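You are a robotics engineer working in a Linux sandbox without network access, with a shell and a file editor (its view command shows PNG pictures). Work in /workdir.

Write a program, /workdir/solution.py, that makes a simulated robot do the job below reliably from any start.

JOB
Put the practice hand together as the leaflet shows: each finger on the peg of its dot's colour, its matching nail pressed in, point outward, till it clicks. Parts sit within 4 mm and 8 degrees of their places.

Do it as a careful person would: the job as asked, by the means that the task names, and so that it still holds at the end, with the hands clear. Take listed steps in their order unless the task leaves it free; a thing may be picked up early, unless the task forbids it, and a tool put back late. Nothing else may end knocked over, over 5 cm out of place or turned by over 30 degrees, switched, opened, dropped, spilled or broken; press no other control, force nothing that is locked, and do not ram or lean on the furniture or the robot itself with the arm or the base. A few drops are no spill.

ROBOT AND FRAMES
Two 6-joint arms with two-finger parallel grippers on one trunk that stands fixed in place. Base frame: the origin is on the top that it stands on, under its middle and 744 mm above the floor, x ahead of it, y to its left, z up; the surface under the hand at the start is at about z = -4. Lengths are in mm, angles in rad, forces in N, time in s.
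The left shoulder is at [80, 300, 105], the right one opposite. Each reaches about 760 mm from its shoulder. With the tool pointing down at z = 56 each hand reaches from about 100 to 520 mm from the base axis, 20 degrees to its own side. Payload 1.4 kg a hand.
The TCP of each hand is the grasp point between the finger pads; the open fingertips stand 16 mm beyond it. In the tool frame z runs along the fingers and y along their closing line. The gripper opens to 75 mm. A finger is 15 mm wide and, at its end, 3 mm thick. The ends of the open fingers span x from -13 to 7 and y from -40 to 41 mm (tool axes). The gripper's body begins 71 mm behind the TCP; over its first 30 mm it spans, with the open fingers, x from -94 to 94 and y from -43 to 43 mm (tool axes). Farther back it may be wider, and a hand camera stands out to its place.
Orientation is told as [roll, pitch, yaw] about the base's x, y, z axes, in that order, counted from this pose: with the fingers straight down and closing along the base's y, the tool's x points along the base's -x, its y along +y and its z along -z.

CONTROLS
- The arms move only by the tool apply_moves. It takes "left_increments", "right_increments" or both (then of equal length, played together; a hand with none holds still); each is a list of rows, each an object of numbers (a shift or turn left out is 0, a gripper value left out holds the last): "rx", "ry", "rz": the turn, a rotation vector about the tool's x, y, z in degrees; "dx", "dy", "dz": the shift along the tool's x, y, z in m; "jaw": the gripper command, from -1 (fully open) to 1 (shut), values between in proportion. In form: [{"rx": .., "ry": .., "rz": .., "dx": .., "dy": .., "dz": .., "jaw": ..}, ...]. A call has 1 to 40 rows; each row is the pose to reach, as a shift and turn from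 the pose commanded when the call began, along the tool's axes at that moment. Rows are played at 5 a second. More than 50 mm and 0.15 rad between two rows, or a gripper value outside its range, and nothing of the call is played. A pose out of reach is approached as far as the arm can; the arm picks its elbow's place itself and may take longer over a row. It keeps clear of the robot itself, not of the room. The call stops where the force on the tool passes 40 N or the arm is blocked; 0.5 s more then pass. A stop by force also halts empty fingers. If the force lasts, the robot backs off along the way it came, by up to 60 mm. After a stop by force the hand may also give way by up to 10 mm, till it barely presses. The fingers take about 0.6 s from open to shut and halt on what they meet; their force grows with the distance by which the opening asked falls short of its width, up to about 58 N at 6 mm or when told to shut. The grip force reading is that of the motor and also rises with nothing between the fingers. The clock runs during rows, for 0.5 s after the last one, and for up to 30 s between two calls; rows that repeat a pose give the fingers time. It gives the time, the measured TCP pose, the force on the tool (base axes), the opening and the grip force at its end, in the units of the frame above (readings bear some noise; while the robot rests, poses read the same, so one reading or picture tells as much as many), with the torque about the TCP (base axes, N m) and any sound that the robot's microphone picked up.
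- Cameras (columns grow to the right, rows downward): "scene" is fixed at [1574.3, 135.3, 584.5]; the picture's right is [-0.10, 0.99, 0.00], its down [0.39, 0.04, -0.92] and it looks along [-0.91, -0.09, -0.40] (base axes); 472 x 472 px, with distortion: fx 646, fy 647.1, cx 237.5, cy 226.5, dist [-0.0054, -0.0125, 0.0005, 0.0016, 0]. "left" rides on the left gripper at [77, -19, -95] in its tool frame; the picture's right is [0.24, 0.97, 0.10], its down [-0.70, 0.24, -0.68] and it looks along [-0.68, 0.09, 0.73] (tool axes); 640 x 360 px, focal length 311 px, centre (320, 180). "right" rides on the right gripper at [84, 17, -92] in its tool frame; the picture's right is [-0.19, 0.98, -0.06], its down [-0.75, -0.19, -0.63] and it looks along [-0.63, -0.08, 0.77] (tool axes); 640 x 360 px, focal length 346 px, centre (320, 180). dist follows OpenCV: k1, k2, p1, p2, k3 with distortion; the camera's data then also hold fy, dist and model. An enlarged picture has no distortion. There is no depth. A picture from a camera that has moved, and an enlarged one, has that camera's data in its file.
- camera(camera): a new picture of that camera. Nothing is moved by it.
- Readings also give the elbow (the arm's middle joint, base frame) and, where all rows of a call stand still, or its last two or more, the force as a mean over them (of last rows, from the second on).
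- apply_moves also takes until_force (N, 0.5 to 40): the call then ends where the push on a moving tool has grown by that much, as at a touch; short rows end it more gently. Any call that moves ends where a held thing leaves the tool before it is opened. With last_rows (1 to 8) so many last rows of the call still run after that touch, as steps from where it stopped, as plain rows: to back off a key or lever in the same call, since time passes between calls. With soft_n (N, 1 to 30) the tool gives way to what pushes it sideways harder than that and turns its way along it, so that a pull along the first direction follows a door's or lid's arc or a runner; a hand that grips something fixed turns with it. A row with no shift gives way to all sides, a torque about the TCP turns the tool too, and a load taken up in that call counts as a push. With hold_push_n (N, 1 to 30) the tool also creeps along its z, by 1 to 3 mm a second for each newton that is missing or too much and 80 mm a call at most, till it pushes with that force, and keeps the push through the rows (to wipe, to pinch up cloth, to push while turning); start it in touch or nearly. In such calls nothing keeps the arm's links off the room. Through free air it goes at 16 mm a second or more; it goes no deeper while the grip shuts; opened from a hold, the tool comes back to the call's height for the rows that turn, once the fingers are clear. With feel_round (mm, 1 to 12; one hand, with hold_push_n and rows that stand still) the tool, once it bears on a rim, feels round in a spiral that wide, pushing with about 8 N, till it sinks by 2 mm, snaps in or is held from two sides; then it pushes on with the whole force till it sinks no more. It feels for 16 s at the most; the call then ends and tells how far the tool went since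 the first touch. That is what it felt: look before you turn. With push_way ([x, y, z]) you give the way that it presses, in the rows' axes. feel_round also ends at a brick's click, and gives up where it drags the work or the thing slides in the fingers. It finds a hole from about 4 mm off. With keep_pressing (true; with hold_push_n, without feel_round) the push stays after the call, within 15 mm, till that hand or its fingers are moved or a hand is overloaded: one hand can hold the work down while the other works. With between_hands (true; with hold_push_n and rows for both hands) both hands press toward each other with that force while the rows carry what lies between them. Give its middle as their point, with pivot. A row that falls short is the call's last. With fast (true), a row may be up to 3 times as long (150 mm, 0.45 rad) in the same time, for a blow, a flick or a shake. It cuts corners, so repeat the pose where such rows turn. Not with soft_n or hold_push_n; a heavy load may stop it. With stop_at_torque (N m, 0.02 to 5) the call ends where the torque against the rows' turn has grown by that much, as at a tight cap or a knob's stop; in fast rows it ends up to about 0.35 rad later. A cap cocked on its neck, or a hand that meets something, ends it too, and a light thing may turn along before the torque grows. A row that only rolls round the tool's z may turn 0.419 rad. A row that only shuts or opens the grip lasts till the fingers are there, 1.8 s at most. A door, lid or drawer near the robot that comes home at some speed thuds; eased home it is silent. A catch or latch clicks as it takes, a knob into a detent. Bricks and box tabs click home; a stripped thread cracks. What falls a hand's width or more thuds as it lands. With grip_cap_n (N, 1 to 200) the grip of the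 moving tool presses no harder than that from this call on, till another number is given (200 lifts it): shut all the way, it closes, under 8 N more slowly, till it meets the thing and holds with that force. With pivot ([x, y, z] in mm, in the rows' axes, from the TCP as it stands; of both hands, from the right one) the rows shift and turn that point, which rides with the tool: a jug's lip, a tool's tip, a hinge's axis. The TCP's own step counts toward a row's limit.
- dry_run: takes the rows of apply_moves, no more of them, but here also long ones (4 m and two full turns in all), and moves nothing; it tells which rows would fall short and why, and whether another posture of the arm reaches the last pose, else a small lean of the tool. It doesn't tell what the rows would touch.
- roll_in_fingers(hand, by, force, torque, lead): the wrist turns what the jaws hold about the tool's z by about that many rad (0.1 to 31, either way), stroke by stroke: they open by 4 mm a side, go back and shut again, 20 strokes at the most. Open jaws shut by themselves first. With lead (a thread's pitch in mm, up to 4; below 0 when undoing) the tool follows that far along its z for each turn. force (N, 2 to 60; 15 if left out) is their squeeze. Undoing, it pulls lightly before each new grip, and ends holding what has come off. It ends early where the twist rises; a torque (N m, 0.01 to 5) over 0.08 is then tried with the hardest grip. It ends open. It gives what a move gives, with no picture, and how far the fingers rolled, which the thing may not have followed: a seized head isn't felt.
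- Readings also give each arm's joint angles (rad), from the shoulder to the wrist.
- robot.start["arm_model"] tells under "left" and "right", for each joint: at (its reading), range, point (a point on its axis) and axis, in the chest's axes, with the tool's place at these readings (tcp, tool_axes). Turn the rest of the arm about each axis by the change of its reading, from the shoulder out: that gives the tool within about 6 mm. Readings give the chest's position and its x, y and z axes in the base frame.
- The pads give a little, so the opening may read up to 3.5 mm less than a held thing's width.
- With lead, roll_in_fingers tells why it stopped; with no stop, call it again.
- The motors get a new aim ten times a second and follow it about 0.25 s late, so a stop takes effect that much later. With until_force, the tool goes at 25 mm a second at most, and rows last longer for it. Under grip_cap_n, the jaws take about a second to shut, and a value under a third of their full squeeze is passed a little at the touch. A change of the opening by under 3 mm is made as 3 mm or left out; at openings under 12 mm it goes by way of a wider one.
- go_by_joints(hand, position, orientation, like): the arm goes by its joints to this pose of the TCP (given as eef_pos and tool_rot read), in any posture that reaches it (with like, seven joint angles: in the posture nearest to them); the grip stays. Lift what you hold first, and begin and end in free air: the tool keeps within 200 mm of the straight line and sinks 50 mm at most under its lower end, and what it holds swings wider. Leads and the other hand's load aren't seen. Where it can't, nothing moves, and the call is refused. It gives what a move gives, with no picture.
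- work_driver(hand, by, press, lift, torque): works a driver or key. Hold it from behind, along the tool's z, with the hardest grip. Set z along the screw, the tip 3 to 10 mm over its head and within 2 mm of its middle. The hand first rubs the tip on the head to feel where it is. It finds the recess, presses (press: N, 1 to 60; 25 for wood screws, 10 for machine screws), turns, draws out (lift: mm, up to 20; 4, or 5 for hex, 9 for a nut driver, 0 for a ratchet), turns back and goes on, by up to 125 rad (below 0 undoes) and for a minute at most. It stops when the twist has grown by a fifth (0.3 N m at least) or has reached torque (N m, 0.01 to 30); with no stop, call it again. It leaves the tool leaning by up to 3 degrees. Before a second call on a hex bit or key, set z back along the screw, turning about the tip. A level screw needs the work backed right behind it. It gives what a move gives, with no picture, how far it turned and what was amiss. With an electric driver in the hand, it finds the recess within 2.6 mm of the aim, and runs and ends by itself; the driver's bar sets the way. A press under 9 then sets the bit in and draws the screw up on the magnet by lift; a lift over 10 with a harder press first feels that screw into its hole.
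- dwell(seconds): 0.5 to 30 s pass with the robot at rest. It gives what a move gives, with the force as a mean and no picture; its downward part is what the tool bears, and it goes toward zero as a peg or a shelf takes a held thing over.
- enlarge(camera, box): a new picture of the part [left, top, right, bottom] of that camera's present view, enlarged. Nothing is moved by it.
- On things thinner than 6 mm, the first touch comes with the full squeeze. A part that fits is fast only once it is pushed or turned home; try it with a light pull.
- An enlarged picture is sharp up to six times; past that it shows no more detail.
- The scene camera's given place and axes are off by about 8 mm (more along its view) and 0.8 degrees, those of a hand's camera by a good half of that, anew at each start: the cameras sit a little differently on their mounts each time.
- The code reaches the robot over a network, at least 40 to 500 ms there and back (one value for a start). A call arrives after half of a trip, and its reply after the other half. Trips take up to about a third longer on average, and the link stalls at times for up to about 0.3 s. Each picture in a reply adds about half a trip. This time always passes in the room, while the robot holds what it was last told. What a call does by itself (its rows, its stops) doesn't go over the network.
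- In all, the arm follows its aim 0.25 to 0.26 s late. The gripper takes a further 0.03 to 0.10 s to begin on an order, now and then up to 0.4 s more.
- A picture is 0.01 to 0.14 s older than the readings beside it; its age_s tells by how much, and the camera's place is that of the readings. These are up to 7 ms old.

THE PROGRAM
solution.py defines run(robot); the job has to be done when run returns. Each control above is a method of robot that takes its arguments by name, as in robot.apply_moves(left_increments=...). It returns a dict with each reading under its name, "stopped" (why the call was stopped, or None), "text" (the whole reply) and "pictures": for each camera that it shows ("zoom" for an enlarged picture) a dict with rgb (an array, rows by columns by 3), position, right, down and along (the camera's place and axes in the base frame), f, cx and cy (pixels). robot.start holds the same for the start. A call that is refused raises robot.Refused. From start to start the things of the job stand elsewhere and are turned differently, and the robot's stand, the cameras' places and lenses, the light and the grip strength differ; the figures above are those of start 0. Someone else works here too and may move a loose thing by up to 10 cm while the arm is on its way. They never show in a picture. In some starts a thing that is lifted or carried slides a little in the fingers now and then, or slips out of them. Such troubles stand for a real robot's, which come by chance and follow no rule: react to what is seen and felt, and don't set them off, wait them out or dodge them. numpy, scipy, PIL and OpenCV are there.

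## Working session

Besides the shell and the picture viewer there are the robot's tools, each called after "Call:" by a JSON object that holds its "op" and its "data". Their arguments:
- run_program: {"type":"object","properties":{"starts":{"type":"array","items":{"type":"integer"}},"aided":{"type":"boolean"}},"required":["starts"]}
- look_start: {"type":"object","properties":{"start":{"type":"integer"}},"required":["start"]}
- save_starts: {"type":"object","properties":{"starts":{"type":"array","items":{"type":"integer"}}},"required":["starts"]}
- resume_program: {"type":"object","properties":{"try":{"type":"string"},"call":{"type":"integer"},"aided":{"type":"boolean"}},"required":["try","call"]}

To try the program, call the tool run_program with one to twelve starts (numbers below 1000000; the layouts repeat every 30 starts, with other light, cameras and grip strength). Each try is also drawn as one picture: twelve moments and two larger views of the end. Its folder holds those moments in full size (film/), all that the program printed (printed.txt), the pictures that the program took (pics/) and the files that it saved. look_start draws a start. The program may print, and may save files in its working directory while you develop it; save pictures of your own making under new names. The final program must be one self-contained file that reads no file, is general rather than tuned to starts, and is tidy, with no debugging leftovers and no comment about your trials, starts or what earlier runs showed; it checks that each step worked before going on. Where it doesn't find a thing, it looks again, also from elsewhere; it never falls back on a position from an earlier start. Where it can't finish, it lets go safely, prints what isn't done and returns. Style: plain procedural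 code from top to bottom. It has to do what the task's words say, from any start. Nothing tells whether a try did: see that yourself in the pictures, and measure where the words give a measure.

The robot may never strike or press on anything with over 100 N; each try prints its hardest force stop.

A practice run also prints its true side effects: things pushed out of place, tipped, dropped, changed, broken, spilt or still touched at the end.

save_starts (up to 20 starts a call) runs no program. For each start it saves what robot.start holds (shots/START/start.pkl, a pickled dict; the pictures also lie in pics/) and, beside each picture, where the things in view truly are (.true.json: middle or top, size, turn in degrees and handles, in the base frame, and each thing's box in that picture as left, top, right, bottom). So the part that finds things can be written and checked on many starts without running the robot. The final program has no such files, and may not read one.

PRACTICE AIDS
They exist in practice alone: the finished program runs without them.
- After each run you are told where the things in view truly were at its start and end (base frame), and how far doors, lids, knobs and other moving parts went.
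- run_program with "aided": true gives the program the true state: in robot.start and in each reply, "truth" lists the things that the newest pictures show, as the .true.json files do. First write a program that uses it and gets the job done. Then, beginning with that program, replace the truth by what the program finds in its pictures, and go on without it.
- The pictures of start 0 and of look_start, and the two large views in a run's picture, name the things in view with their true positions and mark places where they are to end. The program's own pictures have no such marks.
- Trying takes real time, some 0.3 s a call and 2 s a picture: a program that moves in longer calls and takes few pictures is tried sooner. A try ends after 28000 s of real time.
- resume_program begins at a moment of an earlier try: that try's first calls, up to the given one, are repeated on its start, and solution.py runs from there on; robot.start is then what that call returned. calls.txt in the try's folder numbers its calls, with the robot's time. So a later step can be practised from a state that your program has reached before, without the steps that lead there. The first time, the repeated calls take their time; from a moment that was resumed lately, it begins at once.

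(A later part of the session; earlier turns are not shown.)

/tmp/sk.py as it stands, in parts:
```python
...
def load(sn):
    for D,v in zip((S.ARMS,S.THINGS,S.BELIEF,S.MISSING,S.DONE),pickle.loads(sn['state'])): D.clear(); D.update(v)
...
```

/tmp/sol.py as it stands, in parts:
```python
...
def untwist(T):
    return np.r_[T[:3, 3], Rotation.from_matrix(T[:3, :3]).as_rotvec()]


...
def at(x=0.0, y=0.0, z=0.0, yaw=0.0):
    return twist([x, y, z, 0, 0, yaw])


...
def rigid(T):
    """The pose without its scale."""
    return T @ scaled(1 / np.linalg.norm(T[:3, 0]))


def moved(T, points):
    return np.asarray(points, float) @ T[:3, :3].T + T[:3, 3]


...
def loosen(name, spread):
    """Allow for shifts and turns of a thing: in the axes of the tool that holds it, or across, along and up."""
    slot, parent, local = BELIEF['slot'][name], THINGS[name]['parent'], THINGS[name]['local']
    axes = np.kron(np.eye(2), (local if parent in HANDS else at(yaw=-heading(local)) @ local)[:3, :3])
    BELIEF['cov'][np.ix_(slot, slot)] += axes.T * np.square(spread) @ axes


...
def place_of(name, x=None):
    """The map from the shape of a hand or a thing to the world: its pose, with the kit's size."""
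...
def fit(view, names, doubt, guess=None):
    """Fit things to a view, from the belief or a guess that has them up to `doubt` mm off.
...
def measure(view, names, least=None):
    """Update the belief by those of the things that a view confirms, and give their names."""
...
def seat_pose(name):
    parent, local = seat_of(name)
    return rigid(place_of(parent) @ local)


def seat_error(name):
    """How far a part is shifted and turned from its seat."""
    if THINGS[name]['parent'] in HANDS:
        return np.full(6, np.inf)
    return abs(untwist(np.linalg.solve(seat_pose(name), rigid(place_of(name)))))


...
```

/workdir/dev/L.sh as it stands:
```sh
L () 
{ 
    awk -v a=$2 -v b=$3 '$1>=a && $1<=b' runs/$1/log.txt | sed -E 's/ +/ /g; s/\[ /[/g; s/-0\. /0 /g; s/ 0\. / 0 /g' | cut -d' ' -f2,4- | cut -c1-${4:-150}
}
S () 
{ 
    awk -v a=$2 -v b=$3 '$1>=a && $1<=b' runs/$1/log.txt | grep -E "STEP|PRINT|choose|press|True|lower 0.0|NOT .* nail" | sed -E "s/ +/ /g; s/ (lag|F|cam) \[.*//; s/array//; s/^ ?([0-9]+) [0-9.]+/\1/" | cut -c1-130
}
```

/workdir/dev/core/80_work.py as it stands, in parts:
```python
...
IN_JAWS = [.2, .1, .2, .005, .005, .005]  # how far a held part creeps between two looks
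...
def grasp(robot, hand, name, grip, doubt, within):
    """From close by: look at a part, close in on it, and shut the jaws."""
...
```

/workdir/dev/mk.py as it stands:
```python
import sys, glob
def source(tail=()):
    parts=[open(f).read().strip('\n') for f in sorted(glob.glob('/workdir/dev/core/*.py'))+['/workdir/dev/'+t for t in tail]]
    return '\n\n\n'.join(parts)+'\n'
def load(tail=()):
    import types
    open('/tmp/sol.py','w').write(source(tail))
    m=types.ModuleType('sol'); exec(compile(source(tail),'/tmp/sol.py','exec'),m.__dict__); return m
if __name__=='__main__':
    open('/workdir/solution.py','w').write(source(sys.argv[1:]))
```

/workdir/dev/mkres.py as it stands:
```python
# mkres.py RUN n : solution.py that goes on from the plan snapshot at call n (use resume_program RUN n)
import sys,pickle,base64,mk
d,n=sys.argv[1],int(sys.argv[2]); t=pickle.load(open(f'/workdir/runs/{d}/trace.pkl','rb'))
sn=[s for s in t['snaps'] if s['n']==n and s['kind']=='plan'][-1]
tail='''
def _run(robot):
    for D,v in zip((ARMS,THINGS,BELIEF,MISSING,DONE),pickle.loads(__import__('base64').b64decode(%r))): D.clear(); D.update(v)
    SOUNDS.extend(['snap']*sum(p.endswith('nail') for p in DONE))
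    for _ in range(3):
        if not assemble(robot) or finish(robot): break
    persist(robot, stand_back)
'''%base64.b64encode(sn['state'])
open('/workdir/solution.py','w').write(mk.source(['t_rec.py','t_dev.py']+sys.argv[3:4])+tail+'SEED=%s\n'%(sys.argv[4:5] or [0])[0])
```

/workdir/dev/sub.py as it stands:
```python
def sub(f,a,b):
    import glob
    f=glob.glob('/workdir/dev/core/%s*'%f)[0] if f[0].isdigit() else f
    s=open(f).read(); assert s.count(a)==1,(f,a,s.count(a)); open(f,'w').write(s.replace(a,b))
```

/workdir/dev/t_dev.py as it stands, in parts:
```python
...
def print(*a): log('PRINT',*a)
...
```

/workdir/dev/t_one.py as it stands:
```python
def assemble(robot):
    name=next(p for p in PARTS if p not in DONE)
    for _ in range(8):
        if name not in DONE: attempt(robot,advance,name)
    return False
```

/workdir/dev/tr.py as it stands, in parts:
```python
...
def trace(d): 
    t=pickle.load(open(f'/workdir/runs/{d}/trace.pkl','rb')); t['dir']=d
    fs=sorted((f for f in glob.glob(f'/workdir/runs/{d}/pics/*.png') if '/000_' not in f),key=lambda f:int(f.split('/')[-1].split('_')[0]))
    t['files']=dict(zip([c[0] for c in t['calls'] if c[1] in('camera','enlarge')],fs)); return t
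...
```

Call:
{"op": "resume_program", "data": {"try": "050_start330", "call": 538, "aided": true}}

```text
start 330: the program ran to its end; ended at 994 s after 126 calls; force stops 0; side effects: none; picture: runs/053_start330/film.png
truly, at the start (base frame, mm): practice hand board middle [409.0, 93.0, 21.0], turned 30.0 degrees; practice thumb middle [602.0, -81.0, 5.0], turned 118.0 degrees; practice index finger middle [396.0, -149.0, 5.0], turned 17.0 degrees; practice middle finger middle [763.0, -98.0, 5.0], turned 114.0 degrees; practice ring finger middle [588.0, -211.0, 5.0], turned -71.0 degrees; practice little finger middle [715.0, -202.0, 5.0], turned 18.0 degrees; red false nail middle [174.0, -19.0, 13.0], turned 173.0 degrees; yellow false nail middle [165.0, -87.0, 13.0], turned 173.0 degrees; teal false nail middle [182.0, 48.0, 13.0], turned 173.0 degrees; blue false nail middle [126.0, -48.0, 13.0], turned 173.0 degrees; purple false nail middle [134.0, 20.0, 13.0], turned 173.0 degrees; leaflet middle [444.0, -374.0, 123.0], turned 175.0 degrees; nail holder middle [151.0, -21.0, 4.0], turned 173.0 degrees
truly, at the end (base frame, mm): practice hand board middle [409.0, 93.0, 21.0], turned 30.0 degrees; practice thumb middle [447.0, 141.0, 17.0], turned 82.0 degrees; practice index finger middle [451.0, 80.0, 17.0], turned 49.0 degrees; practice middle finger middle [432.0, 55.0, 17.0], turned 35.0 degrees; practice ring finger middle [401.0, 45.0, 17.0], turned 21.0 degrees; practice little finger middle [369.0, 48.0, 17.0], turned 5.0 degrees; red false nail middle [174.0, -20.0, 13.0], turned 174.0 degrees; yellow false nail middle [166.0, -88.0, 13.0], turned 173.0 degrees; teal false nail middle [456.0, 20.0, 20.0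], turned 37.0 degrees; blue false nail middle [126.0, -49.0, 13.0], turned 173.0 degrees; purple false nail middle [135.0, 19.0, 13.0], turned 173.0 degrees; leaflet middle [444.0, -374.0, 123.0], turned 175.0 degrees
5 done 126 calls 203 s
```

```bash
cd /workdir && grep -h -E "STEP|press|PRINT|SEATED|CRASH" runs/053_*/log.txt | cut -c13-150 | tr -s ' ' | sed -E 's/\[[^]]*\] \[[^]]*\] F//; s/rel.*//'; cd dev && python3 mkres.py 050_start323 556 t_one.py
```

```text
STEP push_home teal nail left [0.28 0.19 0.82 0. 0.01 0.04]
PRINT something is in the way of the left hand
STEP look_for teal nail 0
STEP push_home teal nail left [0.2 0.32 3.26 0.09 0.01 0.04]
PRINT the jaws have missed the teal nail
STEP look_for teal nail 0
STEP push_home teal nail left [0.15 0.93 5.07 0.12 0.1 0.06]
PRINT the jaws have missed the teal nail
STEP look_for teal nail 0
STEP push_home teal nail right [0.1 0.01 3.34 0.07 0. 0.02]
PRINT a place is out of the right arm's reach
STEP look_for teal nail 0
STEP stand_back 
```

Call:
{"op": "resume_program", "data": {"try": "050_start323", "call": 556, "aided": true}}

```text
start 323: the program ran to its end; ended at 626 s after 27 calls; force stops 0; side effects: none; picture: runs/054_start323/film.png
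truly, at the start (base frame, mm): practice hand board middle [264.0, 108.0, 16.0], turned -95.0 degrees; practice thumb middle [3.0, 111.0, 0.0], turned -177.0 degrees; practice index finger middle [190.0, 360.0, 0.0], turned -170.0 degrees; practice middle finger middle [258.0, 278.0, 0.0], turned -21.0 degrees; practice ring finger middle [196.0, 500.0, 0.0], turned 68.0 degrees; practice little finger middle [87.0, 59.0, 0.0], turned -2.0 degrees; red false nail middle [320.0, -87.0, 8.0], turned -74.0 degrees; yellow false nail middle [387.0, -68.0, 8.0], turned -74.0 degrees; teal false nail middle [253.0, -105.0, 8.0], turned -74.0 degrees; blue false nail middle [366.0, -121.0, 8.0], turned -74.0 degrees; purple false nail middle [299.0, -140.0, 8.0], turned -74.0 degrees; nail holder middle [330.0, -107.0, -1.0], turned -74.0 degrees; leaflet middle [556.0, 91.0, 113.0], turned -88.0 degrees
truly, at the end (base frame, mm): practice hand board middle [264.0, 108.0, 16.0], turned -95.0 degrees; practice thumb middle [282.0, 48.0, 12.0], turned -43.0 degrees; practice index finger middle [229.0, 80.0, 12.0], turned -76.0 degrees; practice middle finger middle [219.0, 111.0, 12.0], turned -90.0 degrees; practice ring finger middle [228.0, 141.0, 12.0], turned -103.0 degrees; practice little finger middle [249.0, 167.0, 12.0], turned -122.0 degrees; red false nail middle [320.0, -87.0, 8.0], turned -74.0 degrees; yellow false nail middle [193.0, 72.0, 13.0], turned -77.0 degrees; teal false nail middle [176.0, 111.0, 13.0], turned -89.0 degrees; blue false nail middle [190.0, 150.0, 13.0], turned -104.0 degrees; purple false nail middle [223.0, 183.0, 13.0], turned -120.0 degrees; nail holder middle [330.0, -108.0, -1.0], turned -74.0 degrees
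9 done 27 calls 36 s
```

```bash
cd /workdir && grep -h -E "STEP|press|PRINT|SEATED|CRASH" runs/054_*/log.txt | cut -c13-150 | tr -s ' ' | sed -E 's/\[[^]]*\] \[[^]]*\] F//; s/rel.*//'; cp dev/final_v13.py solution.py
```

```text
STEP push_home purple nail left [0.24 0.12 1. 0.01 0. 0.03]
 press 0 1.4  [0.4, -0.3, 2.4] 11.5 
 press 4 1.2  [1.0, -0.8, 5.4] 11.5 
 press 11 0.6  [1.2, -0.8, 13.8] 11.5 
 press 18 -0.5  [0.4, -0.2, 18.3] 11.5 snap 
 press 2 0.2  [-0.4, 0.3, 3.2] 11.5 
SEATED purple nail [-0.2 -0.2 0.3 0.1 0.2 1.2] 4
STEP stand_back 
```

```bash
cd /workdir && . dev/L.sh; grep -E "lower|PRINT|TEXT|ten:.*bob|find.*teal nail" runs/053_start330/log.txt | cut -c1-5,13-135 | tr -s ' '; echo; grep -E "lower 0" runs/051_start330/log.txt | cut -c1-5,13-135 | tr -s ' '; cd dev; python3 - <<'E'
import pickle,numpy as np,mk
np.set_printoptions(precision=1,suppress=True,linewidth=200); S=mk.load()
t=pickle.load(open('/workdir/runs/053_start330/trace.pkl','rb'))
for n,k,kw,r in t['calls'][12:24]:
    if 'tool' in r: print(n,S.moved(r['tool'],(0,0,16.3)),r['left_wrist_force'],((r['cmd']-r['q'])*1000).round(),r['left_grip_width'])
print([S.moved(s['args'][3],(0,0,16.3)) for s in t['snaps'] if s['kind']=='plan' and s['args'][0]=='push_home'],[np.degrees(np.arcsin(s['args'][3][1,2])).round() for s in t['snaps'] if s['kind']=='plan' and s['args'][0]=='push_home'])
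E
cd ..; python3 dev/sheet.py 053_start330 0 2000 6 230
```

```text
 5 measure l ten:90 bob:99 blf:98 yef:98 tef:100 cam [0.4 0.1 0. ] [ 0.2 0.1 0.2 0.3 -0.4 -0.4]
 11 lower 18.0 +0 [-0.5 0.5 -2.8] [ 0.2 0.3 -0. ] lag [-2. -8. 4. -5. 2. -5.]
 22 lower 0.0 +6 [ 0.6 -1. 1.8] [-0.1 -0.2 -0.1] lag [ 2. -0. 11. -7. -3. -4.]
 22 PRINT something is in the way of the left hand
 35 find l teal nail True ten:34 ('teal finger', array([448., 25., 22., 5., 2., 31.]))
 39 measure l ten:74 bob:99 blf:96 yef:97 tef:98 cam [ 0. 0.1 -0. ] [ 0.1 -0.3 -1.2 -1.3 -0.8 -0.2]
 45 lower 18.0 +0 [ 0.4 0.3 -0. ] [ 0. 0.3 -0. ] lag [ -2. -9. 25. -17. 3. -2.]
 55 lower 0.0 +5 [0.5 0.9 0.8] [-0. -0. -0.2] lag [ -2. 1. -10. 7. -5. 1.]
 56 PRINT the jaws have missed the teal nail
 69 find l teal nail True ten:64 ('teal finger', array([448., 26., 24., 8., -2., 37.]))
 73 measure l ten:72 bob:99 blf:95 yef:95 tef:84 cam [0. 0.1 0. ] [-0. -0.7 -2. -0.6 0.4 0.4]
 79 lower 18.0 +0 [-0. -0.8 0.2] [ 0.2 0. -0. ] lag [-2. 5. 3. -2. 5. 5.]
 86 lower 0.0 +2 [ 0.3 -0.5 -0. ] [-0.1 -0.1 -0.2] lag [ 2. 5. 3. -1. -4. -7.]
 87 PRINT the jaws have missed the teal nail
 100 find l teal nail True ten:44 ('teal finger', array([449., 25., 22., 4., 2., 36.]))
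 106 measure r ten:88 bob:100 blf:95 yef:99 tef:100 puf:100 cam [0. 0.3 0.1] [ 0. -0. -0.3 -0.7 1.3 -0.2]
 109 lower 18.0 +-3 [ 1.2 -3. 18.5] [-2.6 -2.6 0.9] lag [ 4. -10. 13. -4. -0. -7.]
 109 PRINT a place is out of the right arm's reach
 124 find l teal nail True ten:13 ('teal finger', array([449., 26., 22., 4., 1., 36.]))

 16 lower 0.0 +0 [-0.3 -0. -0.5] [0.1 0. 0.1] lag [-0. -5. 3. -4. -1. 1.]
 34 lower 0.0 +0 [-0.3 -0. 0.5] [-0.2 -0. 0.2] lag [-1. -4. 5. -6. 1. -0.]
 58 lower 0.0 +6 [ 0.5 0.1 -1.4] [-0.1 0. 0.2] lag [-1. -6. 2. 2. -3. 1.]
 81 lower 0.0 +5 [ 0.2 -0.5 -0.3] [-0.1 -0.1 -0. ] lag [ 1. 4. -3. 4. -3. -2.]
14 [449.   21.5  34.8] [5.3, -4.0, 1.1] [-2.  1. -8.  9.  3. -3.] 22.0
15 [449.7  22.6  32.9] [1.9, -1.4, 1.3] [-4.  2.  0.  0.  5. -1.] 22.0
16 [449.   22.   30.5] [3.5, -1.7, 1.3] [-3.  5.  8. -9.  4.  3.] 22.0
17 [449.2  22.1  28.3] [1.2, 0.1, 0.7] [-2.  7.  7. -7. -1.  4.] 22.0
18 [448.5  22.3  24.1] [-2.6, 1.1, -1.1] [-1.  0.  8. -8. -2.  6.] 22.0
19 [448.3  22.1  24.8] [4.8, -3.1, 0.7] [-0.  1.  6. -6. -3.  2.] 22.0
20 [447.   22.7  21.8] [-5.6, 3.9, -1.5] [ 1.  1. -9.  4. -3. -1.] 22.0
21 [449.3  21.3  27.8] [-1.1, 0.9, -1.3] [ 1. -1.  8. -6. -4. -3.] 22.0
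22 [449.3  21.1  27.8] [0.1, 0.0, 0.4] [ 2. -0. 11. -7. -3. -4.] 22.0
23 [450.1  21.8  67.1] [-3.9, 2.2, -1.0] [-2.  2.  5. -4.  0.  0.] 22.0
24 [450.2  21.1  65.6] [1.5, -0.3, 1.2] [-1.  5. -6.  7. -1. -2.] 75.0
[array([ 0. , -2.4,  6.8]), array([ 0. , -2.4,  6.8]), array([ 0. , -2.2,  7.2]), array([ 0. , -2.3,  6.4])] [np.float64(-16.0), np.float64(-16.0), np.float64(-24.0), np.float64(8.0)]Traceback (most recent call last):
  File "/workdir/dev/sheet.py", line 13, in <module>
    im=cv2.imread(F[n]); im=cv2.resize(im,(w,w*im.shape[0]//im.shape[1]),interpolation=cv2.INTER_AREA); im=cv2.resize(im,(w,out[0].shape[0])) if out else im
                  ~^^^
KeyError: 122
```

View /workdir/pics/m.png

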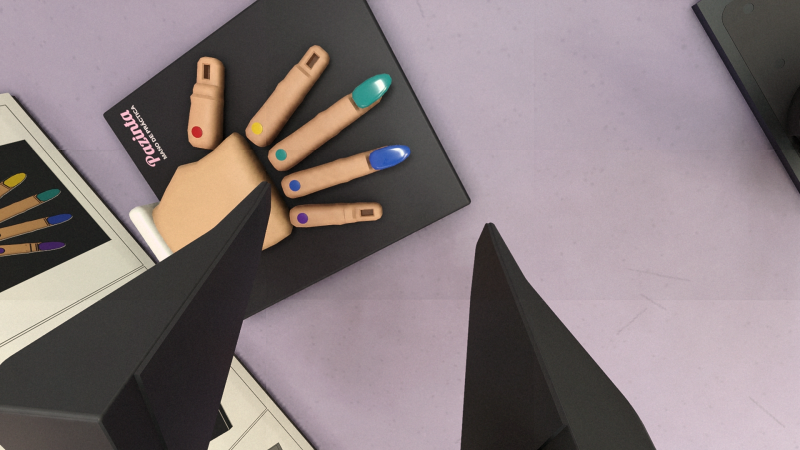

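```bash
cd /workdir/dev && cat > rp4.py <<'E'
import mk,glob,pickle,numpy as np,cv2,sys
np.set_printoptions(precision=1,suppress=True,linewidth=200); S=mk.load()
def rel(n): return S.untwist(np.linalg.inv(S.seat_pose(n))@S.rigid(S.place_of(n)))*[1,1,1,57.3,57.3,57.3]
for d in sys.argv[1:]:
    d='/workdir/runs/'+d; t=pickle.load(open(d+'/trace.pkl','rb')); ns=[c[0] for c in t['calls'] if c[1] in('camera','enlarge')]
    F=dict(zip(ns,sorted(glob.glob(d+'/pics/*.png'),key=lambda f:int(f.split('/')[-1].split('_')[0]))[-len(ns):]))
    P=[s for s in t['snaps'] if s['kind']=='plan']
    for a,b in zip(P,P[1:]):
        if a['args'][0]=='look_for' and b['args'][0]=='push_home' and 'nail' in b['args'][1]:
            s=next((s for s in t['snaps'] if s['kind']=='measure' and s['n']>b['n']),None); name=b['args'][1]; out=[]
            if s is None or s['args'][0][0]!=name: continue
            ps=[dict(p,rgb=cv2.imread(F[int(p['file'].split('_')[0])])[...,::-1].copy()) for p in s['view']['pictures']]
            for k in (0,1):
                for D,v in zip((S.ARMS,S.THINGS,S.BELIEF,S.MISSING,S.DONE),pickle.loads(s['state'])): D.clear(); D.update(v)
                if not k: out.append(rel(name)[1:5])
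                S.loosen(name,np.multiply([0,0,2.5,.1,.1,0],k)); v=dict(hand=s['view']['hand'],pictures=ps); r=S.measure(v,s['args'][0])
                out+=['|',rel(name)[1:5],int(100*S.fit(v,[name],.4)[2].get(name,0))]
            print(d[-12:],s['n'],name[:2],*out,flush=True)
E
python3 rp4.py 053_start330 050_start330 040_start231 037_start206 036_start198 | tr -s ' '
```

```text
053_start330 39 te [ 0.3 3.3 5.3 -0.7] | [ 0.1 2.1 3.9 -1.4] 73 | [ 0.3 1.8 2.3 -2.7] 84
053_start330 73 te [ 0.9 5.1 7. -5.6] | [ 0.5 3.1 6.4 -5.2] 72 | [ 0.8 2.7 4.3 -5.9] 73
053_start330 106 te [-0. 3.3 4.1 -0. ] | [-0. 3. 3.4 1.3] 89 | [0.1 2.9 2.3 2.4] 89
050_start330 575 te [-0.4 0.9 1.3 -0.3] | [-0.4 1.7 0.7 -0.5] 97 | [-0.5 1.8 0.6 -0.2] 97
040_start231 661 re [-0. 1.2 -0. -0.1] | [-0. 1.2 0.4 -0.1] 98 | [-0. 1.4 1. -0.4] 98
037_start206 489 bl [ 1.2 1. 10.1 5.7] | [0.5 0.8 4.5 5.9] 80 | [1. 0.9 1.1 7.2] 96
037_start206 520 bl [ 0.1 1. -0.8 -0.8] | [ 0.2 0.1 0. -0.6] 92 | [ 0.1 0. -0.1 6.7] 96
036_start198 705 re [0.1 3. 5.2 1.1] | [-0.2 1.6 0.1 1.3] 93 | [0.1 3. 5.1 1. ] 64
036_start198 749 re [-0.1 0.7 0.2 0.2] | [-0.1 0.5 0.5 0.2] 99 | [-0.1 0.6 1. -0.1] 99
036_start198 784 re [0.4 2.6 6.3 1.9] | [ 0.2 0.9 2.5 -1. ] 94 | [ 0.4 1.3 2.8 -2.1] 94
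```

```bash
cd /workdir/dev && python3 - <<'E'
from sub import sub
sub('80','''    grasp(robot, hand, name, at(z=-0.7) @ grip, IN_JAWS, (0.8, 0.8, 0.6))''','''    deeper = np.clip(0.6 * seat_error(name)[2], 0.7, 2.5) * name.endswith('nail')  # it may seem prouder than it is
    grasp(robot, hand, name, at(z=-deeper) @ grip, IN_JAWS, (0.8, 0.8, 0.6))''')
E
grep "STEP" ../runs/053_start330/log.txt | cut -c1-50 | head -6; head -2 ../runs/053_start330/calls.txt; tail -1 ../runs/053_start330/calls.txt; python3 mkres.py 053_start330 69 t_one.py
```

```text
   0    0.0 STEP push_home teal nail left [0.28 0.
  23  826.7 STEP look_for teal nail 0
  35  833.5 STEP push_home teal nail left [0.2  0.
  57  875.6 STEP look_for teal nail 0
  69  883.4 STEP push_home teal nail left [0.15 0.
  88  922.7 STEP look_for teal nail 0
1 0.9 s go_by_joints
2 2.1 s go_by_joints
664 993.8 s apply_moves
```

Call:
{"op": "resume_program", "data": {"try": "053_start330", "call": 607, "aided": true}}

```text
start 330: the program ran to its end; ended at 975 s after 51 calls; force stops 0; side effects: none; picture: runs/055_start330/film.png
truly, at the start (base frame, mm): practice hand board middle [409.0, 93.0, 21.0], turned 30.0 degrees; practice thumb middle [602.0, -81.0, 5.0], turned 118.0 degrees; practice index finger middle [396.0, -149.0, 5.0], turned 17.0 degrees; practice middle finger middle [763.0, -98.0, 5.0], turned 114.0 degrees; practice ring finger middle [588.0, -211.0, 5.0], turned -71.0 degrees; practice little finger middle [715.0, -202.0, 5.0], turned 18.0 degrees; red false nail middle [174.0, -19.0, 13.0], turned 173.0 degrees; yellow false nail middle [165.0, -87.0, 13.0], turned 173.0 degrees; teal false nail middle [182.0, 48.0, 13.0], turned 173.0 degrees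; blue false nail middle [126.0, -48.0, 13.0], turned 173.0 degrees; purple false nail middle [134.0, 20.0, 13.0], turned 173.0 degrees; leaflet middle [444.0, -374.0, 123.0], turned 175.0 degrees; nail holder middle [151.0, -21.0, 4.0], turned 173.0 degrees
truly, at the end (base frame, mm): practice hand board middle [409.0, 93.0, 21.0], turned 30.0 degrees; practice thumb middle [447.0, 141.0, 17.0], turned 82.0 degrees; practice index finger middle [451.0, 80.0, 17.0], turned 49.0 degrees; practice middle finger middle [431.0, 54.0, 17.0], turned 34.0 degrees; practice ring finger middle [401.0, 45.0, 17.0], turned 21.0 degrees; practice little finger middle [369.0, 48.0, 17.0], turned 5.0 degrees; red false nail middle [174.0, -20.0, 13.0], turned 174.0 degrees; yellow false nail middle [166.0, -88.0, 13.0], turned 173.0 degrees; teal false nail middle [454.0, 20.0, 18.0], turned 34.0 degrees; blue false nail middle [126.0, -49.0, 13.0], turned 173.0 degrees; purple false nail middle [135.0, 19.0, 13.0], turned 173.0 degrees; leaflet middle [444.0, -374.0, 123.0], turned 175.0 degrees
6 done 51 calls 118 s
```

```bash
cd /workdir && grep -h -E "STEP|press|PRINT|SEATED|CRASH" runs/055_*/log.txt | cut -c13-150 | tr -s ' ' | sed -E 's/\[[^]]*\] \[[^]]*\] F//; s/rel.*//'; cp dev/final_v13.py solution.py
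```

```text
STEP push_home teal nail left [0.15 0.93 5.07 0.12 0.1 0.06]
 press 0 3.4  [3.1, -2.0, 2.7] 13.0 
 press 4 2.7  [-1.3, 0.0, 3.6] 13.0 
 press 11 0.7  [0.9, -0.9, 10.5] 13.3 
 press 18 -0.5  [-0.5, 1.2, 16.8] 13.3 
 press 24 -3.0  [-0.1, -0.2, 23.1] 13.3 
 press 29 -6.3  [1.0, -1.3, 26.7] 13.3 
 press 2 3.3  [6.1, -3.5, 4.3] 13.3 
PRINT the teal nail has come out of its seat
STEP insert teal nail left [ 0.5 -2.4 4.4] p-15 r0 k0 r
 press 0 4.1  [2.8, -3.1, 4.6] 13.3 
 press 4 0.8  [-1.9, 2.2, 4.6] 13.3 
 press 11 -0.7  [-4.3, 3.8, 9.4] 13.3 
 press 18 -2.6  [1.1, -1.5, 19.3] 13.3 snap 
 press 2 0.3  [1.9, -0.8, 2.9] 13.3 
SEATED teal nail [-0. -0.1 0.6 0.2 -0.5 0.6] 1
STEP stand_back 
```

```bash
cd /workdir && cp -r dev/core dev/core_v14 && python3 dev/mk.py && cp solution.py dev/final_v14.py && python3 -m py_compile solution.py && awk 'length>120' solution.py | wc -l && diff dev/final_v13.py solution.py | cut -c1-140
```

```text
0
911c911,913
<     """Look for a thing all over a view. A part that has gone missing may lie any way up."""
---
>     """Look for a fitted part in its seat, and for other things all over a view. A missing part may lie any way up."""
>     if name in DONE:
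>         return choose(view, name, places_in_seat(name)[:1])
1258c1260
<     """How awkward it is to seat a part with a hold. One that stands tipped in its seat is taken as it stands."""
---
>     """How awkward it is to seat a part with a hold. One that stands in its seat is taken squarely, as it stands."""
1261a1264
>     cost += 6 * abs(grip[2, 1]) * stands_in_seat(name)
1498a1502,1508
> def allow_swing(name):
>     """A touch at a nail that stands on its finger may have swung both to the side."""
>     for finger in set(carriers(name)[1:]) & set(PARTS):
>         loosen(finger, [0, 0, 0, 0, 0, .03])
>         loosen(name, [.6, 0, 0, 0, 0, .02])
> 
> 
1504a1515
>         allow_swing(name)
1728a1740
>     allow_swing(name)
1782c1794
<     """Look at a part that stands in its seat. If it is not home, take a fresh hold and press it in."""
---
>     """Look at a part that stands in its seat. If it is not home, take a fresh, deep hold and press it in."""
1792c1804,1805
<     grasp(robot, hand, name, grip, IN_JAWS, (0.8, 0.8, 0.6))
---
>     deeper = np.clip(0.6 * seat_error(name)[2], 0.7, 2.5) * name.endswith('nail')  # it may seem prouder than it is
>     grasp(robot, hand, name, at(z=-deeper) @ grip, IN_JAWS, (0.8, 0.8, 0.6))
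```

Call:
{"op": "run_program", "data": {"starts": [334,335,336,337,338,339,340,341,342,343,344,345]}}

```text
start 334: the program ran to its end; ended at 771 s after 616 calls; force stops 0; side effects: none; picture: runs/056_start334/film.png
truly, at the start (base frame, mm): practice hand board middle [311.0, -25.0, 18.0], turned -88.0 degrees; practice thumb middle [120.0, 206.0, 1.0], turned 124.0 degrees; practice index finger middle [452.0, 256.0, 1.0], turned 160.0 degrees; practice middle finger middle [202.0, 315.0, 1.0], turned -95.0 degrees; practice ring finger middle [344.0, 143.0, 1.0], turned 37.0 degrees; practice little finger middle [479.0, 166.0, 1.0], turned 30.0 degrees; red false nail middle [341.0, -229.0, 9.0], turned -92.0 degrees; yellow false nail middle [413.0, -231.0, 9.0], turned -92.0 degrees; teal false nail middle [268.0, -226.0, 9.0], turned -92.0 degrees; blue false nail middle [375.0, -277.0, 9.0], turned -92.0 degrees; purple false nail middle [303.0, -275.0, 9.0], turned -92.0 degrees; nail holder middle [344.0, -252.0, 0.0], turned -92.0 degrees; leaflet middle [639.0, 7.0, 127.0], turned -90.0 degrees
truly, at the end (base frame, mm): practice hand board middle [311.0, -25.0, 18.0], turned -88.0 degrees; practice thumb middle [337.0, -84.0, 14.0], turned -38.0 degrees; practice index finger middle [277.0, -57.0, 14.0], turned -70.0 degrees; practice middle finger middle [264.0, -27.0, 13.0], turned -83.0 degrees; practice ring finger middle [270.0, 6.0, 14.0], turned -97.0 degrees; practice little finger middle [288.0, 34.0, 14.0], turned -113.0 degrees; red false nail middle [319.0, -107.0, 15.0], turned -38.0 degrees; yellow false nail middle [241.0, -70.0, 15.0], turned -70.0 degrees; teal false nail middle [220.0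, -33.0, 15.0], turned -84.0 degrees; blue false nail middle [230.0, 11.0, 15.0], turned -98.0 degrees; purple false nail middle [259.0, 47.0, 15.0], turned -113.0 degrees; nail holder middle [341.0, -254.0, 0.0], turned -92.0 degrees
The practice hand is together.

start 335: the program ran to its end; ended at 609 s after 605 calls; force stops 0; side effects: none; picture: runs/056_start335/film.png
truly, at the start (base frame, mm): practice hand board middle [382.0, -114.0, 17.0], turned -106.0 degrees; practice thumb middle [170.0, -80.0, 1.0], turned 39.0 degrees; practice index finger middle [328.0, 141.0, 1.0], turned -97.0 degrees; practice middle finger middle [502.0, 126.0, 1.0], turned -78.0 degrees; practice ring finger middle [230.0, 15.0, 1.0], turned 23.0 degrees; practice little finger middle [349.0, 206.0, 1.0], turned 17.0 degrees; red false nail middle [382.0, -288.0, 8.0], turned -121.0 degrees; yellow false nail middle [443.0, -325.0, 8.0], turned -121.0 degrees; blue false nail middle [389.0, -346.0, 8.0], turned -121.0 degrees; nail holder middle [374.0, -310.0, 0.0], turned -121.0 degrees; leaflet middle [623.0, -174.0, 117.0], turned -96.0 degrees
truly, at the end (base frame, mm): practice hand board middle [382.0, -114.0, 17.0], turned -106.0 degrees; practice thumb middle [389.0, -178.0, 13.0], turned -55.0 degrees; practice index finger middle [341.0, -135.0, 13.0], turned -86.0 degrees; practice middle finger middle [338.0, -102.0, 13.0], turned -102.0 degrees; practice ring finger middle [353.0, -73.0, 13.0], turned -116.0 degrees; practice little finger middle [380.0, -52.0, 13.0], turned -132.0 degrees; red false nail middle [366.0, -194.0, 14.0], turned -55.0 degrees; yellow false nail middle [304.0, -138.0, 14.0], turned -87.0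 degrees; teal false nail middle [295.0, -93.0, 14.0], turned -102.0 degrees; blue false nail middle [317.0, -55.0, 14.0], turned -117.0 degrees; nail holder middle [371.0, -309.0, 0.0], turned -121.0 degrees; leaflet middle [623.0, -174.0, 117.0], turned -96.0 degrees
the purple nail has not gone into its seat
The practice hand is together.

start 336: the program ran to its end; ended at 731 s after 645 calls; force stops 0; side effects: none; picture: runs/056_start336/film.png
truly, at the start (base frame, mm): practice hand board middle [387.0, 2.0, 21.0], turned -97.0 degrees; practice thumb middle [441.0, 357.0, 6.0], turned 9.0 degrees; practice index finger middle [328.0, 248.0, 6.0], turned 148.0 degrees; practice middle finger middle [445.0, 187.0, 6.0], turned 65.0 degrees; practice ring finger middle [368.0, 343.0, 6.0], turned 160.0 degrees; practice little finger middle [255.0, 247.0, 6.0], turned 138.0 degrees; red false nail middle [258.0, -187.0, 14.0], turned -87.0 degrees; teal false nail middle [191.0, -191.0, 14.0], turned -87.0 degrees; blue false nail middle [294.0, -228.0, 14.0], turned -87.0 degrees; purple false nail middle [227.0, -232.0, 14.0], turned -87.0 degrees; nail holder middle [263.0, -209.0, 6.0], turned -87.0 degrees; leaflet middle [636.0, -15.0, 140.0], turned -96.0 degrees
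truly, at the end (base frame, mm): practice hand board middle [386.0, 1.0, 21.0], turned -97.0 degrees; practice thumb middle [402.0, -57.0, 18.0], turned -45.0 degrees; practice index finger middle [352.0, -25.0, 18.0], turned -77.0 degrees; practice middle finger middle [344.0, 5.0, 18.0], turned -93.0 degrees; practice ring finger middle [353.0, 34.0, 18.0], turned -106.0 degrees; practice little finger middle [374.0, 57.0, 18.0], turned -121.0 degrees; red false nail middle [383.0, -76.0, 19.0], turned -45.0 degrees; yellow false nail middle [317.0, -33.0, 19.0], turned -77.0 degrees; teal false nail middle [303.0, 7.0, 19.0], turned -93.0 degrees; blue false nail middle [317.0, 44.0, 19.0], turned -107.0 degrees; purple false nail middle [350.0, 72.0, 19.0], turned -122.0 degrees; nail holder middle [262.0, -209.0, 6.0], turned -87.0 degrees
the left arm stopped: stopped in row 1 (left hand): the held thing left the tool; the commanded pose is now the measured one
the purple nail has not gone into its seat
the purple nail is not home yet
The practice hand is together.

start 337: the program ran to its end; ended at 787 s after 654 calls; force stops 0; side effects: none; picture: runs/056_start337/film.png
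truly, at the start (base frame, mm): practice hand board middle [311.0, 23.0, 19.0], turned 85.0 degrees; practice thumb middle [255.0, 230.0, 2.0], turned -135.0 degrees; practice index finger middle [476.0, 243.0, 2.0], turned 61.0 degrees; practice middle finger middle [316.0, 364.0, 2.0], turned 128.0 degrees; practice ring finger middle [357.0, 240.0, 2.0], turned 19.0 degrees; practice little finger middle [455.0, 154.0, 2.0], turned 65.0 degrees; red false nail middle [356.0, -184.0, 10.0], turned -117.0 degrees; yellow false nail middle [424.0, -219.0, 10.0], turned -117.0 degrees; teal false nail middle [289.0, -150.0, 10.0], turned -117.0 degrees; blue false nail middle [368.0, -245.0, 10.0], turned -117.0 degrees; purple false nail middle [300.0, -211.0, 10.0], turned -117.0 degrees; nail holder middle [350.0, -209.0, 1.0], turned -117.0 degrees; leaflet middle [619.0, 14.0, 123.0], turned -97.0 degrees
truly, at the end (base frame, mm): practice hand board middle [311.0, 23.0, 19.0], turned 85.0 degrees; practice thumb middle [291.0, 88.0, 15.0], turned 139.0 degrees; practice index finger middle [350.0, 53.0, 15.0], turned 103.0 degrees; practice middle finger middle [360.0, 19.0, 15.0], turned 90.0 degrees; practice ring finger middle [350.0, -14.0, 15.0], turned 75.0 degrees; practice little finger middle [326.0, -42.0, 15.0], turned 59.0 degrees; red false nail middle [311.0, 111.0, 16.0], turned 139.0 degrees; yellow false nail middle [389.0, 62.0, 17.0], turned 104.0 degrees; teal false nail middle [406.0, 18.0, 17.0], turned 89.0 degrees; blue false nail middle [391.0, -25.0, 17.0], turned 74.0 degrees; purple false nail middle [354.0, -59.0, 17.0], turned 59.0 degrees; nail holder middle [347.0, -210.0, 1.0], turned -117.0 degrees
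the teal nail is not home yet
The practice hand is together.

start 338: the program ran to its end; ended at 656 s after 593 calls; force stops 0; side effects: none; picture: runs/056_start338/film.png
truly, at the start (base frame, mm): practice hand board middle [382.0, -48.0, 23.0], turned -86.0 degrees; practice thumb middle [217.0, -213.0, 6.0], turned -16.0 degrees; practice index finger middle [255.0, 186.0, 6.0], turned -94.0 degrees; practice middle finger middle [530.0, -32.0, 6.0], turned 10.0 degrees; practice ring finger middle [382.0, 313.0, 6.0], turned -149.0 degrees; practice little finger middle [350.0, 181.0, 6.0], turned 2.0 degrees; red false nail middle [436.0, -277.0, 14.0], turned -101.0 degrees; yellow false nail middle [512.0, -291.0, 14.0], turned -101.0 degrees; teal false nail middle [361.0, -262.0, 14.0], turned -101.0 degrees; blue false nail middle [465.0, -333.0, 14.0], turned -101.0 degrees; purple false nail middle [389.0, -319.0, 14.0], turned -101.0 degrees; nail holder middle [436.0, -302.0, 5.0], turned -101.0 degrees; leaflet middle [654.0, -74.0, 121.0], turned -86.0 degrees
truly, at the end (base frame, mm): practice hand board middle [382.0, -48.0, 23.0], turned -86.0 degrees; practice thumb middle [413.0, -110.0, 19.0], turned -33.0 degrees; practice index finger middle [348.0, -84.0, 19.0], turned -68.0 degrees; practice middle finger middle [332.0, -52.0, 19.0], turned -81.0 degrees; practice ring finger middle [337.0, -17.0, 19.0], turned -95.0 degrees; practice little finger middle [357.0, 14.0, 19.0], turned -111.0 degrees; red false nail middle [396.0, -136.0, 21.0], turned -34.0 degrees; yellow false nail middle [310.0, -99.0, 21.0], turned -68.0 degrees; teal false nail middle [286.0, -60.0, 21.0], turned -81.0 degrees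; blue false nail middle [295.0, -13.0, 21.0], turned -96.0 degrees; purple false nail middle [326.0, 26.0, 21.0], turned -112.0 degrees; nail holder middle [436.0, -303.0, 5.0], turned -101.0 degrees
the blue nail is not where it was
The practice hand is together.

start 339: the program ran to its end; ended at 750 s after 607 calls; force stops 0; side effects: none; picture: runs/056_start339/film.png
truly, at the start (base frame, mm): practice hand board middle [315.0, -22.0, 24.0], turned -5.0 degrees; practice thumb middle [68.0, 86.0, 7.0], turned 168.0 degrees; practice index finger middle [344.0, 202.0, 7.0], turned 157.0 degrees; practice middle finger middle [97.0, -10.0, 7.0], turned -27.0 degrees; practice ring finger middle [247.0, 265.0, 7.0], turned -150.0 degrees; practice little finger middle [427.0, 303.0, 7.0], turned -43.0 degrees; red false nail middle [310.0, -235.0, 16.0], turned -71.0 degrees; yellow false nail middle [382.0, -211.0, 16.0], turned -71.0 degrees; teal false nail middle [238.0, -260.0, 16.0], turned -71.0 degrees; blue false nail middle [362.0, -270.0, 16.0], turned -71.0 degrees; purple false nail middle [290.0, -294.0, 16.0], turned -71.0 degrees; nail holder middle [323.0, -257.0, 7.0], turned -71.0 degrees; leaflet middle [584.0, -56.0, 140.0], turned -92.0 degrees
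truly, at the end (base frame, mm): practice hand board middle [315.0, -22.0, 24.0], turned -5.0 degrees; practice thumb middle [380.0, -1.0, 20.0], turned 48.0 degrees; practice index finger middle [346.0, -60.0, 20.0], turned 14.0 degrees; practice middle finger middle [312.0, -71.0, 20.0], turned 1.0 degrees; practice ring finger middle [279.0, -61.0, 20.0], turned -13.0 degrees; practice little finger middle [252.0, -38.0, 20.0], turned -29.0 degrees; red false nail middle [403.0, -22.0, 22.0], turned 46.0 degrees; yellow false nail middle [356.0, -99.0, 22.0], turned 14.0 degrees; teal false nail middle [313.0, -117.0, 22.0], turned 0.0 degrees; blue false nail middle [269.0, -103.0, 22.0], turned -14.0 degrees; purple false nail middle [236.0, -66.0, 22.0], turned -30.0 degrees; nail holder middle [322.0, -257.0, 7.0], turned -71.0 degrees
The practice hand is together.

start 340: the program ran to its end; ended at 833 s after 749 calls; force stops 0; side effects: none; picture: runs/056_start340/film.png
truly, at the start (base frame, mm): practice hand board middle [409.0, -70.0, 22.0], turned 138.0 degrees; practice thumb middle [117.0, 38.0, 6.0], turned 17.0 degrees; practice index finger middle [251.0, -229.0, 6.0], turned -106.0 degrees; practice middle finger middle [290.0, 78.0, 6.0], turned 171.0 degrees; practice ring finger middle [230.0, 179.0, 6.0], turned -176.0 degrees; practice little finger middle [352.0, 122.0, 6.0], turned 43.0 degrees; teal false nail middle [490.0, -256.0, 14.0], turned -71.0 degrees; blue false nail middle [610.0, -266.0, 14.0], turned -71.0 degrees; purple false nail middle [540.0, -290.0, 14.0], turned -71.0 degrees; nail holder middle [572.0, -254.0, 5.0], turned -71.0 degrees; leaflet middle [587.0, 97.0, 120.0], turned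 -44.0 degrees
truly, at the end (base frame, mm): practice hand board middle [409.0, -70.0, 22.0], turned 138.0 degrees; practice thumb middle [347.0, -48.0, 18.0], turned -171.0 degrees; practice index finger middle [409.0, -23.0, 18.0], turned 157.0 degrees; practice middle finger middle [441.0, -34.0, 18.0], turned 144.0 degrees; practice ring finger middle [460.0, -62.0, 18.0], turned 129.0 degrees; practice little finger middle [469.0, -95.0, 18.0], turned 113.0 degrees; yellow false nail middle [424.0, 14.0, 20.0], turned 158.0 degrees; teal false nail middle [467.0, 2.0, 21.0], turned 143.0 degrees; blue false nail middle [492.0, -36.0, 20.0], turned 129.0 degrees; nail holder middle [574.0, -257.0, 5.0], turned -72.0 degrees
The practice hand is together.

start 341: the program ran to its end; ended at 751 s after 702 calls; force stops 0; side effects: none; picture: runs/056_start341/film.png
truly, at the start (base frame, mm): practice hand board middle [418.0, 28.0, 20.0], turned -96.0 degrees; practice thumb middle [176.0, 0.0, 4.0], turned -81.0 degrees; practice index finger middle [316.0, 212.0, 4.0], turned 79.0 degrees; practice middle finger middle [502.0, 229.0, 4.0], turned 79.0 degrees; practice ring finger middle [282.0, 328.0, 4.0], turned 56.0 degrees; practice little finger middle [562.0, 397.0, 4.0], turned 130.0 degrees; red false nail middle [375.0, -192.0, 12.0], turned -66.0 degrees; yellow false nail middle [440.0, -162.0, 12.0], turned -66.0 degrees; teal false nail middle [310.0, -221.0, 12.0], turned -66.0 degrees; blue false nail middle [427.0, -219.0, 12.0], turned -66.0 degrees; purple false nail middle [362.0, -248.0, 12.0], turned -66.0 degrees; nail holder middle [389.0, -211.0, 3.0], turned -66.0 degrees; leaflet middle [661.0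, -27.0, 128.0], turned -95.0 degrees
truly, at the end (base frame, mm): practice hand board middle [418.0, 27.0, 20.0], turned -96.0 degrees; practice thumb middle [436.0, -34.0, 16.0], turned -46.0 degrees; practice index finger middle [381.0, 0.0, 16.0], turned -78.0 degrees; practice middle finger middle [372.0, 31.0, 16.0], turned -91.0 degrees; practice ring finger middle [382.0, 62.0, 16.0], turned -104.0 degrees; practice little finger middle [404.0, 87.0, 16.0], turned -121.0 degrees; red false nail middle [415.0, -54.0, 18.0], turned -45.0 degrees; yellow false nail middle [344.0, -8.0, 18.0], turned -77.0 degrees; teal false nail middle [328.0, 32.0, 18.0], turned -92.0 degrees; blue false nail middle [344.0, 72.0, 18.0], turned -106.0 degrees; purple false nail middle [378.0, 103.0, 18.0], turned -122.0 degrees; nail holder middle [386.0, -213.0, 3.0], turned -66.0 degrees
the purple nail is not home yet
The practice hand is together.

start 342: the program ran to its end; ended at 661 s after 642 calls; force stops 0; side effects: none; picture: runs/056_start342/film.png
truly, at the start (base frame, mm): practice hand board middle [254.0, -229.0, 25.0], turned -176.0 degrees; practice thumb middle [293.0, -66.0, 9.0], turned 92.0 degrees; practice index finger middle [237.0, 105.0, 9.0], turned 52.0 degrees; practice middle finger middle [459.0, 43.0, 9.0], turned 80.0 degrees; practice ring finger middle [413.0, -149.0, 9.0], turned -179.0 degrees; practice little finger middle [308.0, 4.0, 9.0], turned -113.0 degrees; red false nail middle [241.0, -453.0, 17.0], turned -94.0 degrees; yellow false nail middle [313.0, -458.0, 17.0], turned -94.0 degrees; teal false nail middle [169.0, -448.0, 17.0], turned -94.0 degrees; blue false nail middle [274.0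, -502.0, 17.0], turned -94.0 degrees; purple false nail middle [202.0, -497.0, 17.0], turned -94.0 degrees; nail holder middle [244.0, -477.0, 8.0], turned -94.0 degrees
truly, at the end (base frame, mm): practice hand board middle [254.0, -229.0, 25.0], turned -176.0 degrees; practice thumb middle [196.0, -258.0, 21.0], turned -124.0 degrees; practice index finger middle [219.0, -198.0, 21.0], turned -156.0 degrees; practice middle finger middle [249.0, -183.0, 21.0], turned -171.0 degrees; practice ring finger middle [282.0, -187.0, 21.0], turned 176.0 degrees; practice little finger middle [311.0, -205.0, 21.0], turned 160.0 degrees; red false nail middle [171.0, -241.0, 23.0], turned -124.0 degrees; yellow false nail middle [203.0, -163.0, 23.0], turned -156.0 degrees; teal false nail middle [242.0, -139.0, 23.0], turned -170.0 degrees; blue false nail middle [285.0, -146.0, 23.0], turned 176.0 degrees; purple false nail middle [322.0, -176.0, 23.0], turned 159.0 degrees; leaflet middle [578.0, -234.0, 139.0], turned -91.0 degrees; nail holder middle [243.0, -477.0, 8.0], turned -95.0 degrees
the blue nail is not home yet
the purple nail is not home yet
The practice hand is together.

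start 343: the program ran to its end; ended at 891 s after 725 calls; force stops 0; side effects: none; picture: runs/056_start343/film.png
truly, at the start (base frame, mm): practice hand board middle [397.0, -102.0, 20.0], turned -97.0 degrees; practice thumb middle [420.0, 98.0, 4.0], turned -105.0 degrees; practice index finger middle [424.0, 221.0, 4.0], turned 94.0 degrees; practice middle finger middle [140.0, 12.0, 4.0], turned 39.0 degrees; practice ring finger middle [330.0, 131.0, 4.0], turned -118.0 degrees; practice little finger middle [206.0, -59.0, 4.0], turned 83.0 degrees; red false nail middle [391.0, -292.0, 12.0], turned -77.0 degrees; yellow false nail middle [463.0, -275.0, 12.0], turned -77.0 degrees; teal false nail middle [319.0, -309.0, 12.0], turned -77.0 degrees; blue false nail middle [438.0, -331.0, 12.0], turned -77.0 degrees; purple false nail middle [366.0, -348.0, 12.0], turned -77.0 degrees; nail holder middle [401.0, -315.0, 3.0], turned -77.0 degrees; leaflet middle [636.0, -52.0, 118.0], turned -89.0 degrees
truly, at the end (base frame, mm): practice hand board middle [397.0, -102.0, 20.0], turned -97.0 degrees; practice thumb middle [414.0, -166.0, 16.0], turned -44.0 degrees; practice index finger middle [358.0, -130.0, 16.0], turned -78.0 degrees; practice middle finger middle [349.0, -97.0, 16.0], turned -93.0 degrees; practice ring finger middle [360.0, -65.0, 16.0], turned -106.0 degrees; practice little finger middle [383.0, -39.0, 16.0], turned -121.0 degrees; red false nail middle [393.0, -187.0, 18.0], turned -45.0 degrees; yellow false nail middle [319.0, -138.0, 18.0], turned -79.0 degrees; teal false nail middle [303.0, -94.0, 18.0], turned -93.0 degrees; blue false nail middle [319.0, -54.0, 18.0], turned -106.0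 degrees; purple false nail middle [356.0, -22.0, 18.0], turned -121.0 degrees; nail holder middle [401.0, -315.0, 3.0], turned -77.0 degrees
the right arm stopped: stopped in row 6 (right hand): the held thing left the tool; the commanded pose is now the measured one
the blue nail has come out of its seat
The practice hand is together.

start 344: the program ran to its end; ended at 764 s after 640 calls; force stops 0; side effects: none; picture: runs/056_start344/film.png
truly, at the start (base frame, mm): practice hand board middle [317.0, 25.0, 22.0], turned -92.0 degrees; practice thumb middle [378.0, 174.0, 5.0], turned 102.0 degrees; practice index finger middle [287.0, 287.0, 5.0], turned -38.0 degrees; practice middle finger middle [273.0, 179.0, 5.0], turned 79.0 degrees; practice ring finger middle [85.0, 53.0, 5.0], turned 28.0 degrees; practice little finger middle [376.0, 340.0, 5.0], turned -140.0 degrees; red false nail middle [311.0, -195.0, 13.0], turned -82.0 degrees; yellow false nail middle [387.0, -184.0, 13.0], turned -82.0 degrees; teal false nail middle [236.0, -205.0, 13.0], turned -82.0 degrees; blue false nail middle [356.0, -239.0, 13.0], turned -82.0 degrees; purple false nail middle [281.0, -249.0, 13.0], turned -82.0 degrees; nail holder middle [320.0, -219.0, 4.0], turned -82.0 degrees; leaflet middle [576.0, 64.0, 131.0], turned -79.0 degrees
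truly, at the end (base frame, mm): practice hand board middle [317.0, 25.0, 22.0], turned -92.0 degrees; practice thumb middle [341.0, -39.0, 17.0], turned -39.0 degrees; practice index finger middle [280.0, -7.0, 17.0], turned -73.0 degrees; practice middle finger middle [267.0, 26.0, 17.0], turned -87.0 degrees; practice ring finger middle [276.0, 60.0, 17.0], turned -102.0 degrees; practice little finger middle [297.0, 89.0, 17.0], turned -116.0 degrees; red false nail middle [322.0, -63.0, 19.0], turned -41.0 degrees; yellow false nail middle [242.0, -19.0, 19.0], turned -73.0 degrees; teal false nail middle [221.0, 23.0, 19.0], turned -87.0 degrees; blue false nail middle [234.0, 69.0, 19.0], turned -102.0 degrees; purple false nail middle [268.0, 103.0, 19.0], turned -117.0 degrees; nail holder middle [319.0, -219.0, 4.0], turned -82.0 degrees
the teal nail is not where it was
The practice hand is together.

start 345: the program ran to its end; ended at 591 s after 604 calls; force stops 0; side effects: none; picture: runs/056_start345/film.png
truly, at the start (base frame, mm): practice hand board middle [311.0, -1.0, 19.0], turned -110.0 degrees; practice thumb middle [123.0, 172.0, 4.0], turned 34.0 degrees; practice index finger middle [453.0, 150.0, 4.0], turned 168.0 degrees; practice middle finger middle [365.0, 389.0, 4.0], turned 49.0 degrees; practice ring finger middle [514.0, 87.0, 4.0], turned 174.0 degrees; practice little finger middle [421.0, 278.0, 4.0], turned 90.0 degrees; red false nail middle [338.0, -182.0, 11.0], turned -75.0 degrees; yellow false nail middle [403.0, -165.0, 11.0], turned -75.0 degrees; teal false nail middle [273.0, -199.0, 11.0], turned -75.0 degrees; blue false nail middle [382.0, -215.0, 11.0], turned -75.0 degrees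; purple false nail middle [317.0, -233.0, 11.0], turned -75.0 degrees; nail holder middle [348.0, -202.0, 3.0], turned -75.0 degrees; leaflet middle [651.0, 44.0, 127.0], turned -91.0 degrees
truly, at the end (base frame, mm): practice hand board middle [311.0, -1.0, 19.0], turned -110.0 degrees; practice thumb middle [313.0, -61.0, 15.0], turned -58.0 degrees; practice index finger middle [271.0, -19.0, 15.0], turned -91.0 degrees; practice middle finger middle [269.0, 13.0, 15.0], turned -106.0 degrees; practice ring finger middle [285.0, 38.0, 15.0], turned -118.0 degrees; practice little finger middle [311.0, 57.0, 15.0], turned -135.0 degrees; red false nail middle [290.0, -75.0, 16.0], turned -58.0 degrees; yellow false nail middle [236.0, -18.0, 16.0], turned -91.0 degrees; teal false nail middle [230.0, 24.0, 16.0], turned -106.0 degrees; blue false nail middle [252.0, 56.0, 16.0], turned -119.0 degrees; purple false nail middle [291.0, 78.0, 16.0], turned -135.0 degrees; nail holder middle [346.0, -204.0, 3.0], turned -75.0 degrees
the yellow finger is not where it was
The practice hand is together.
```

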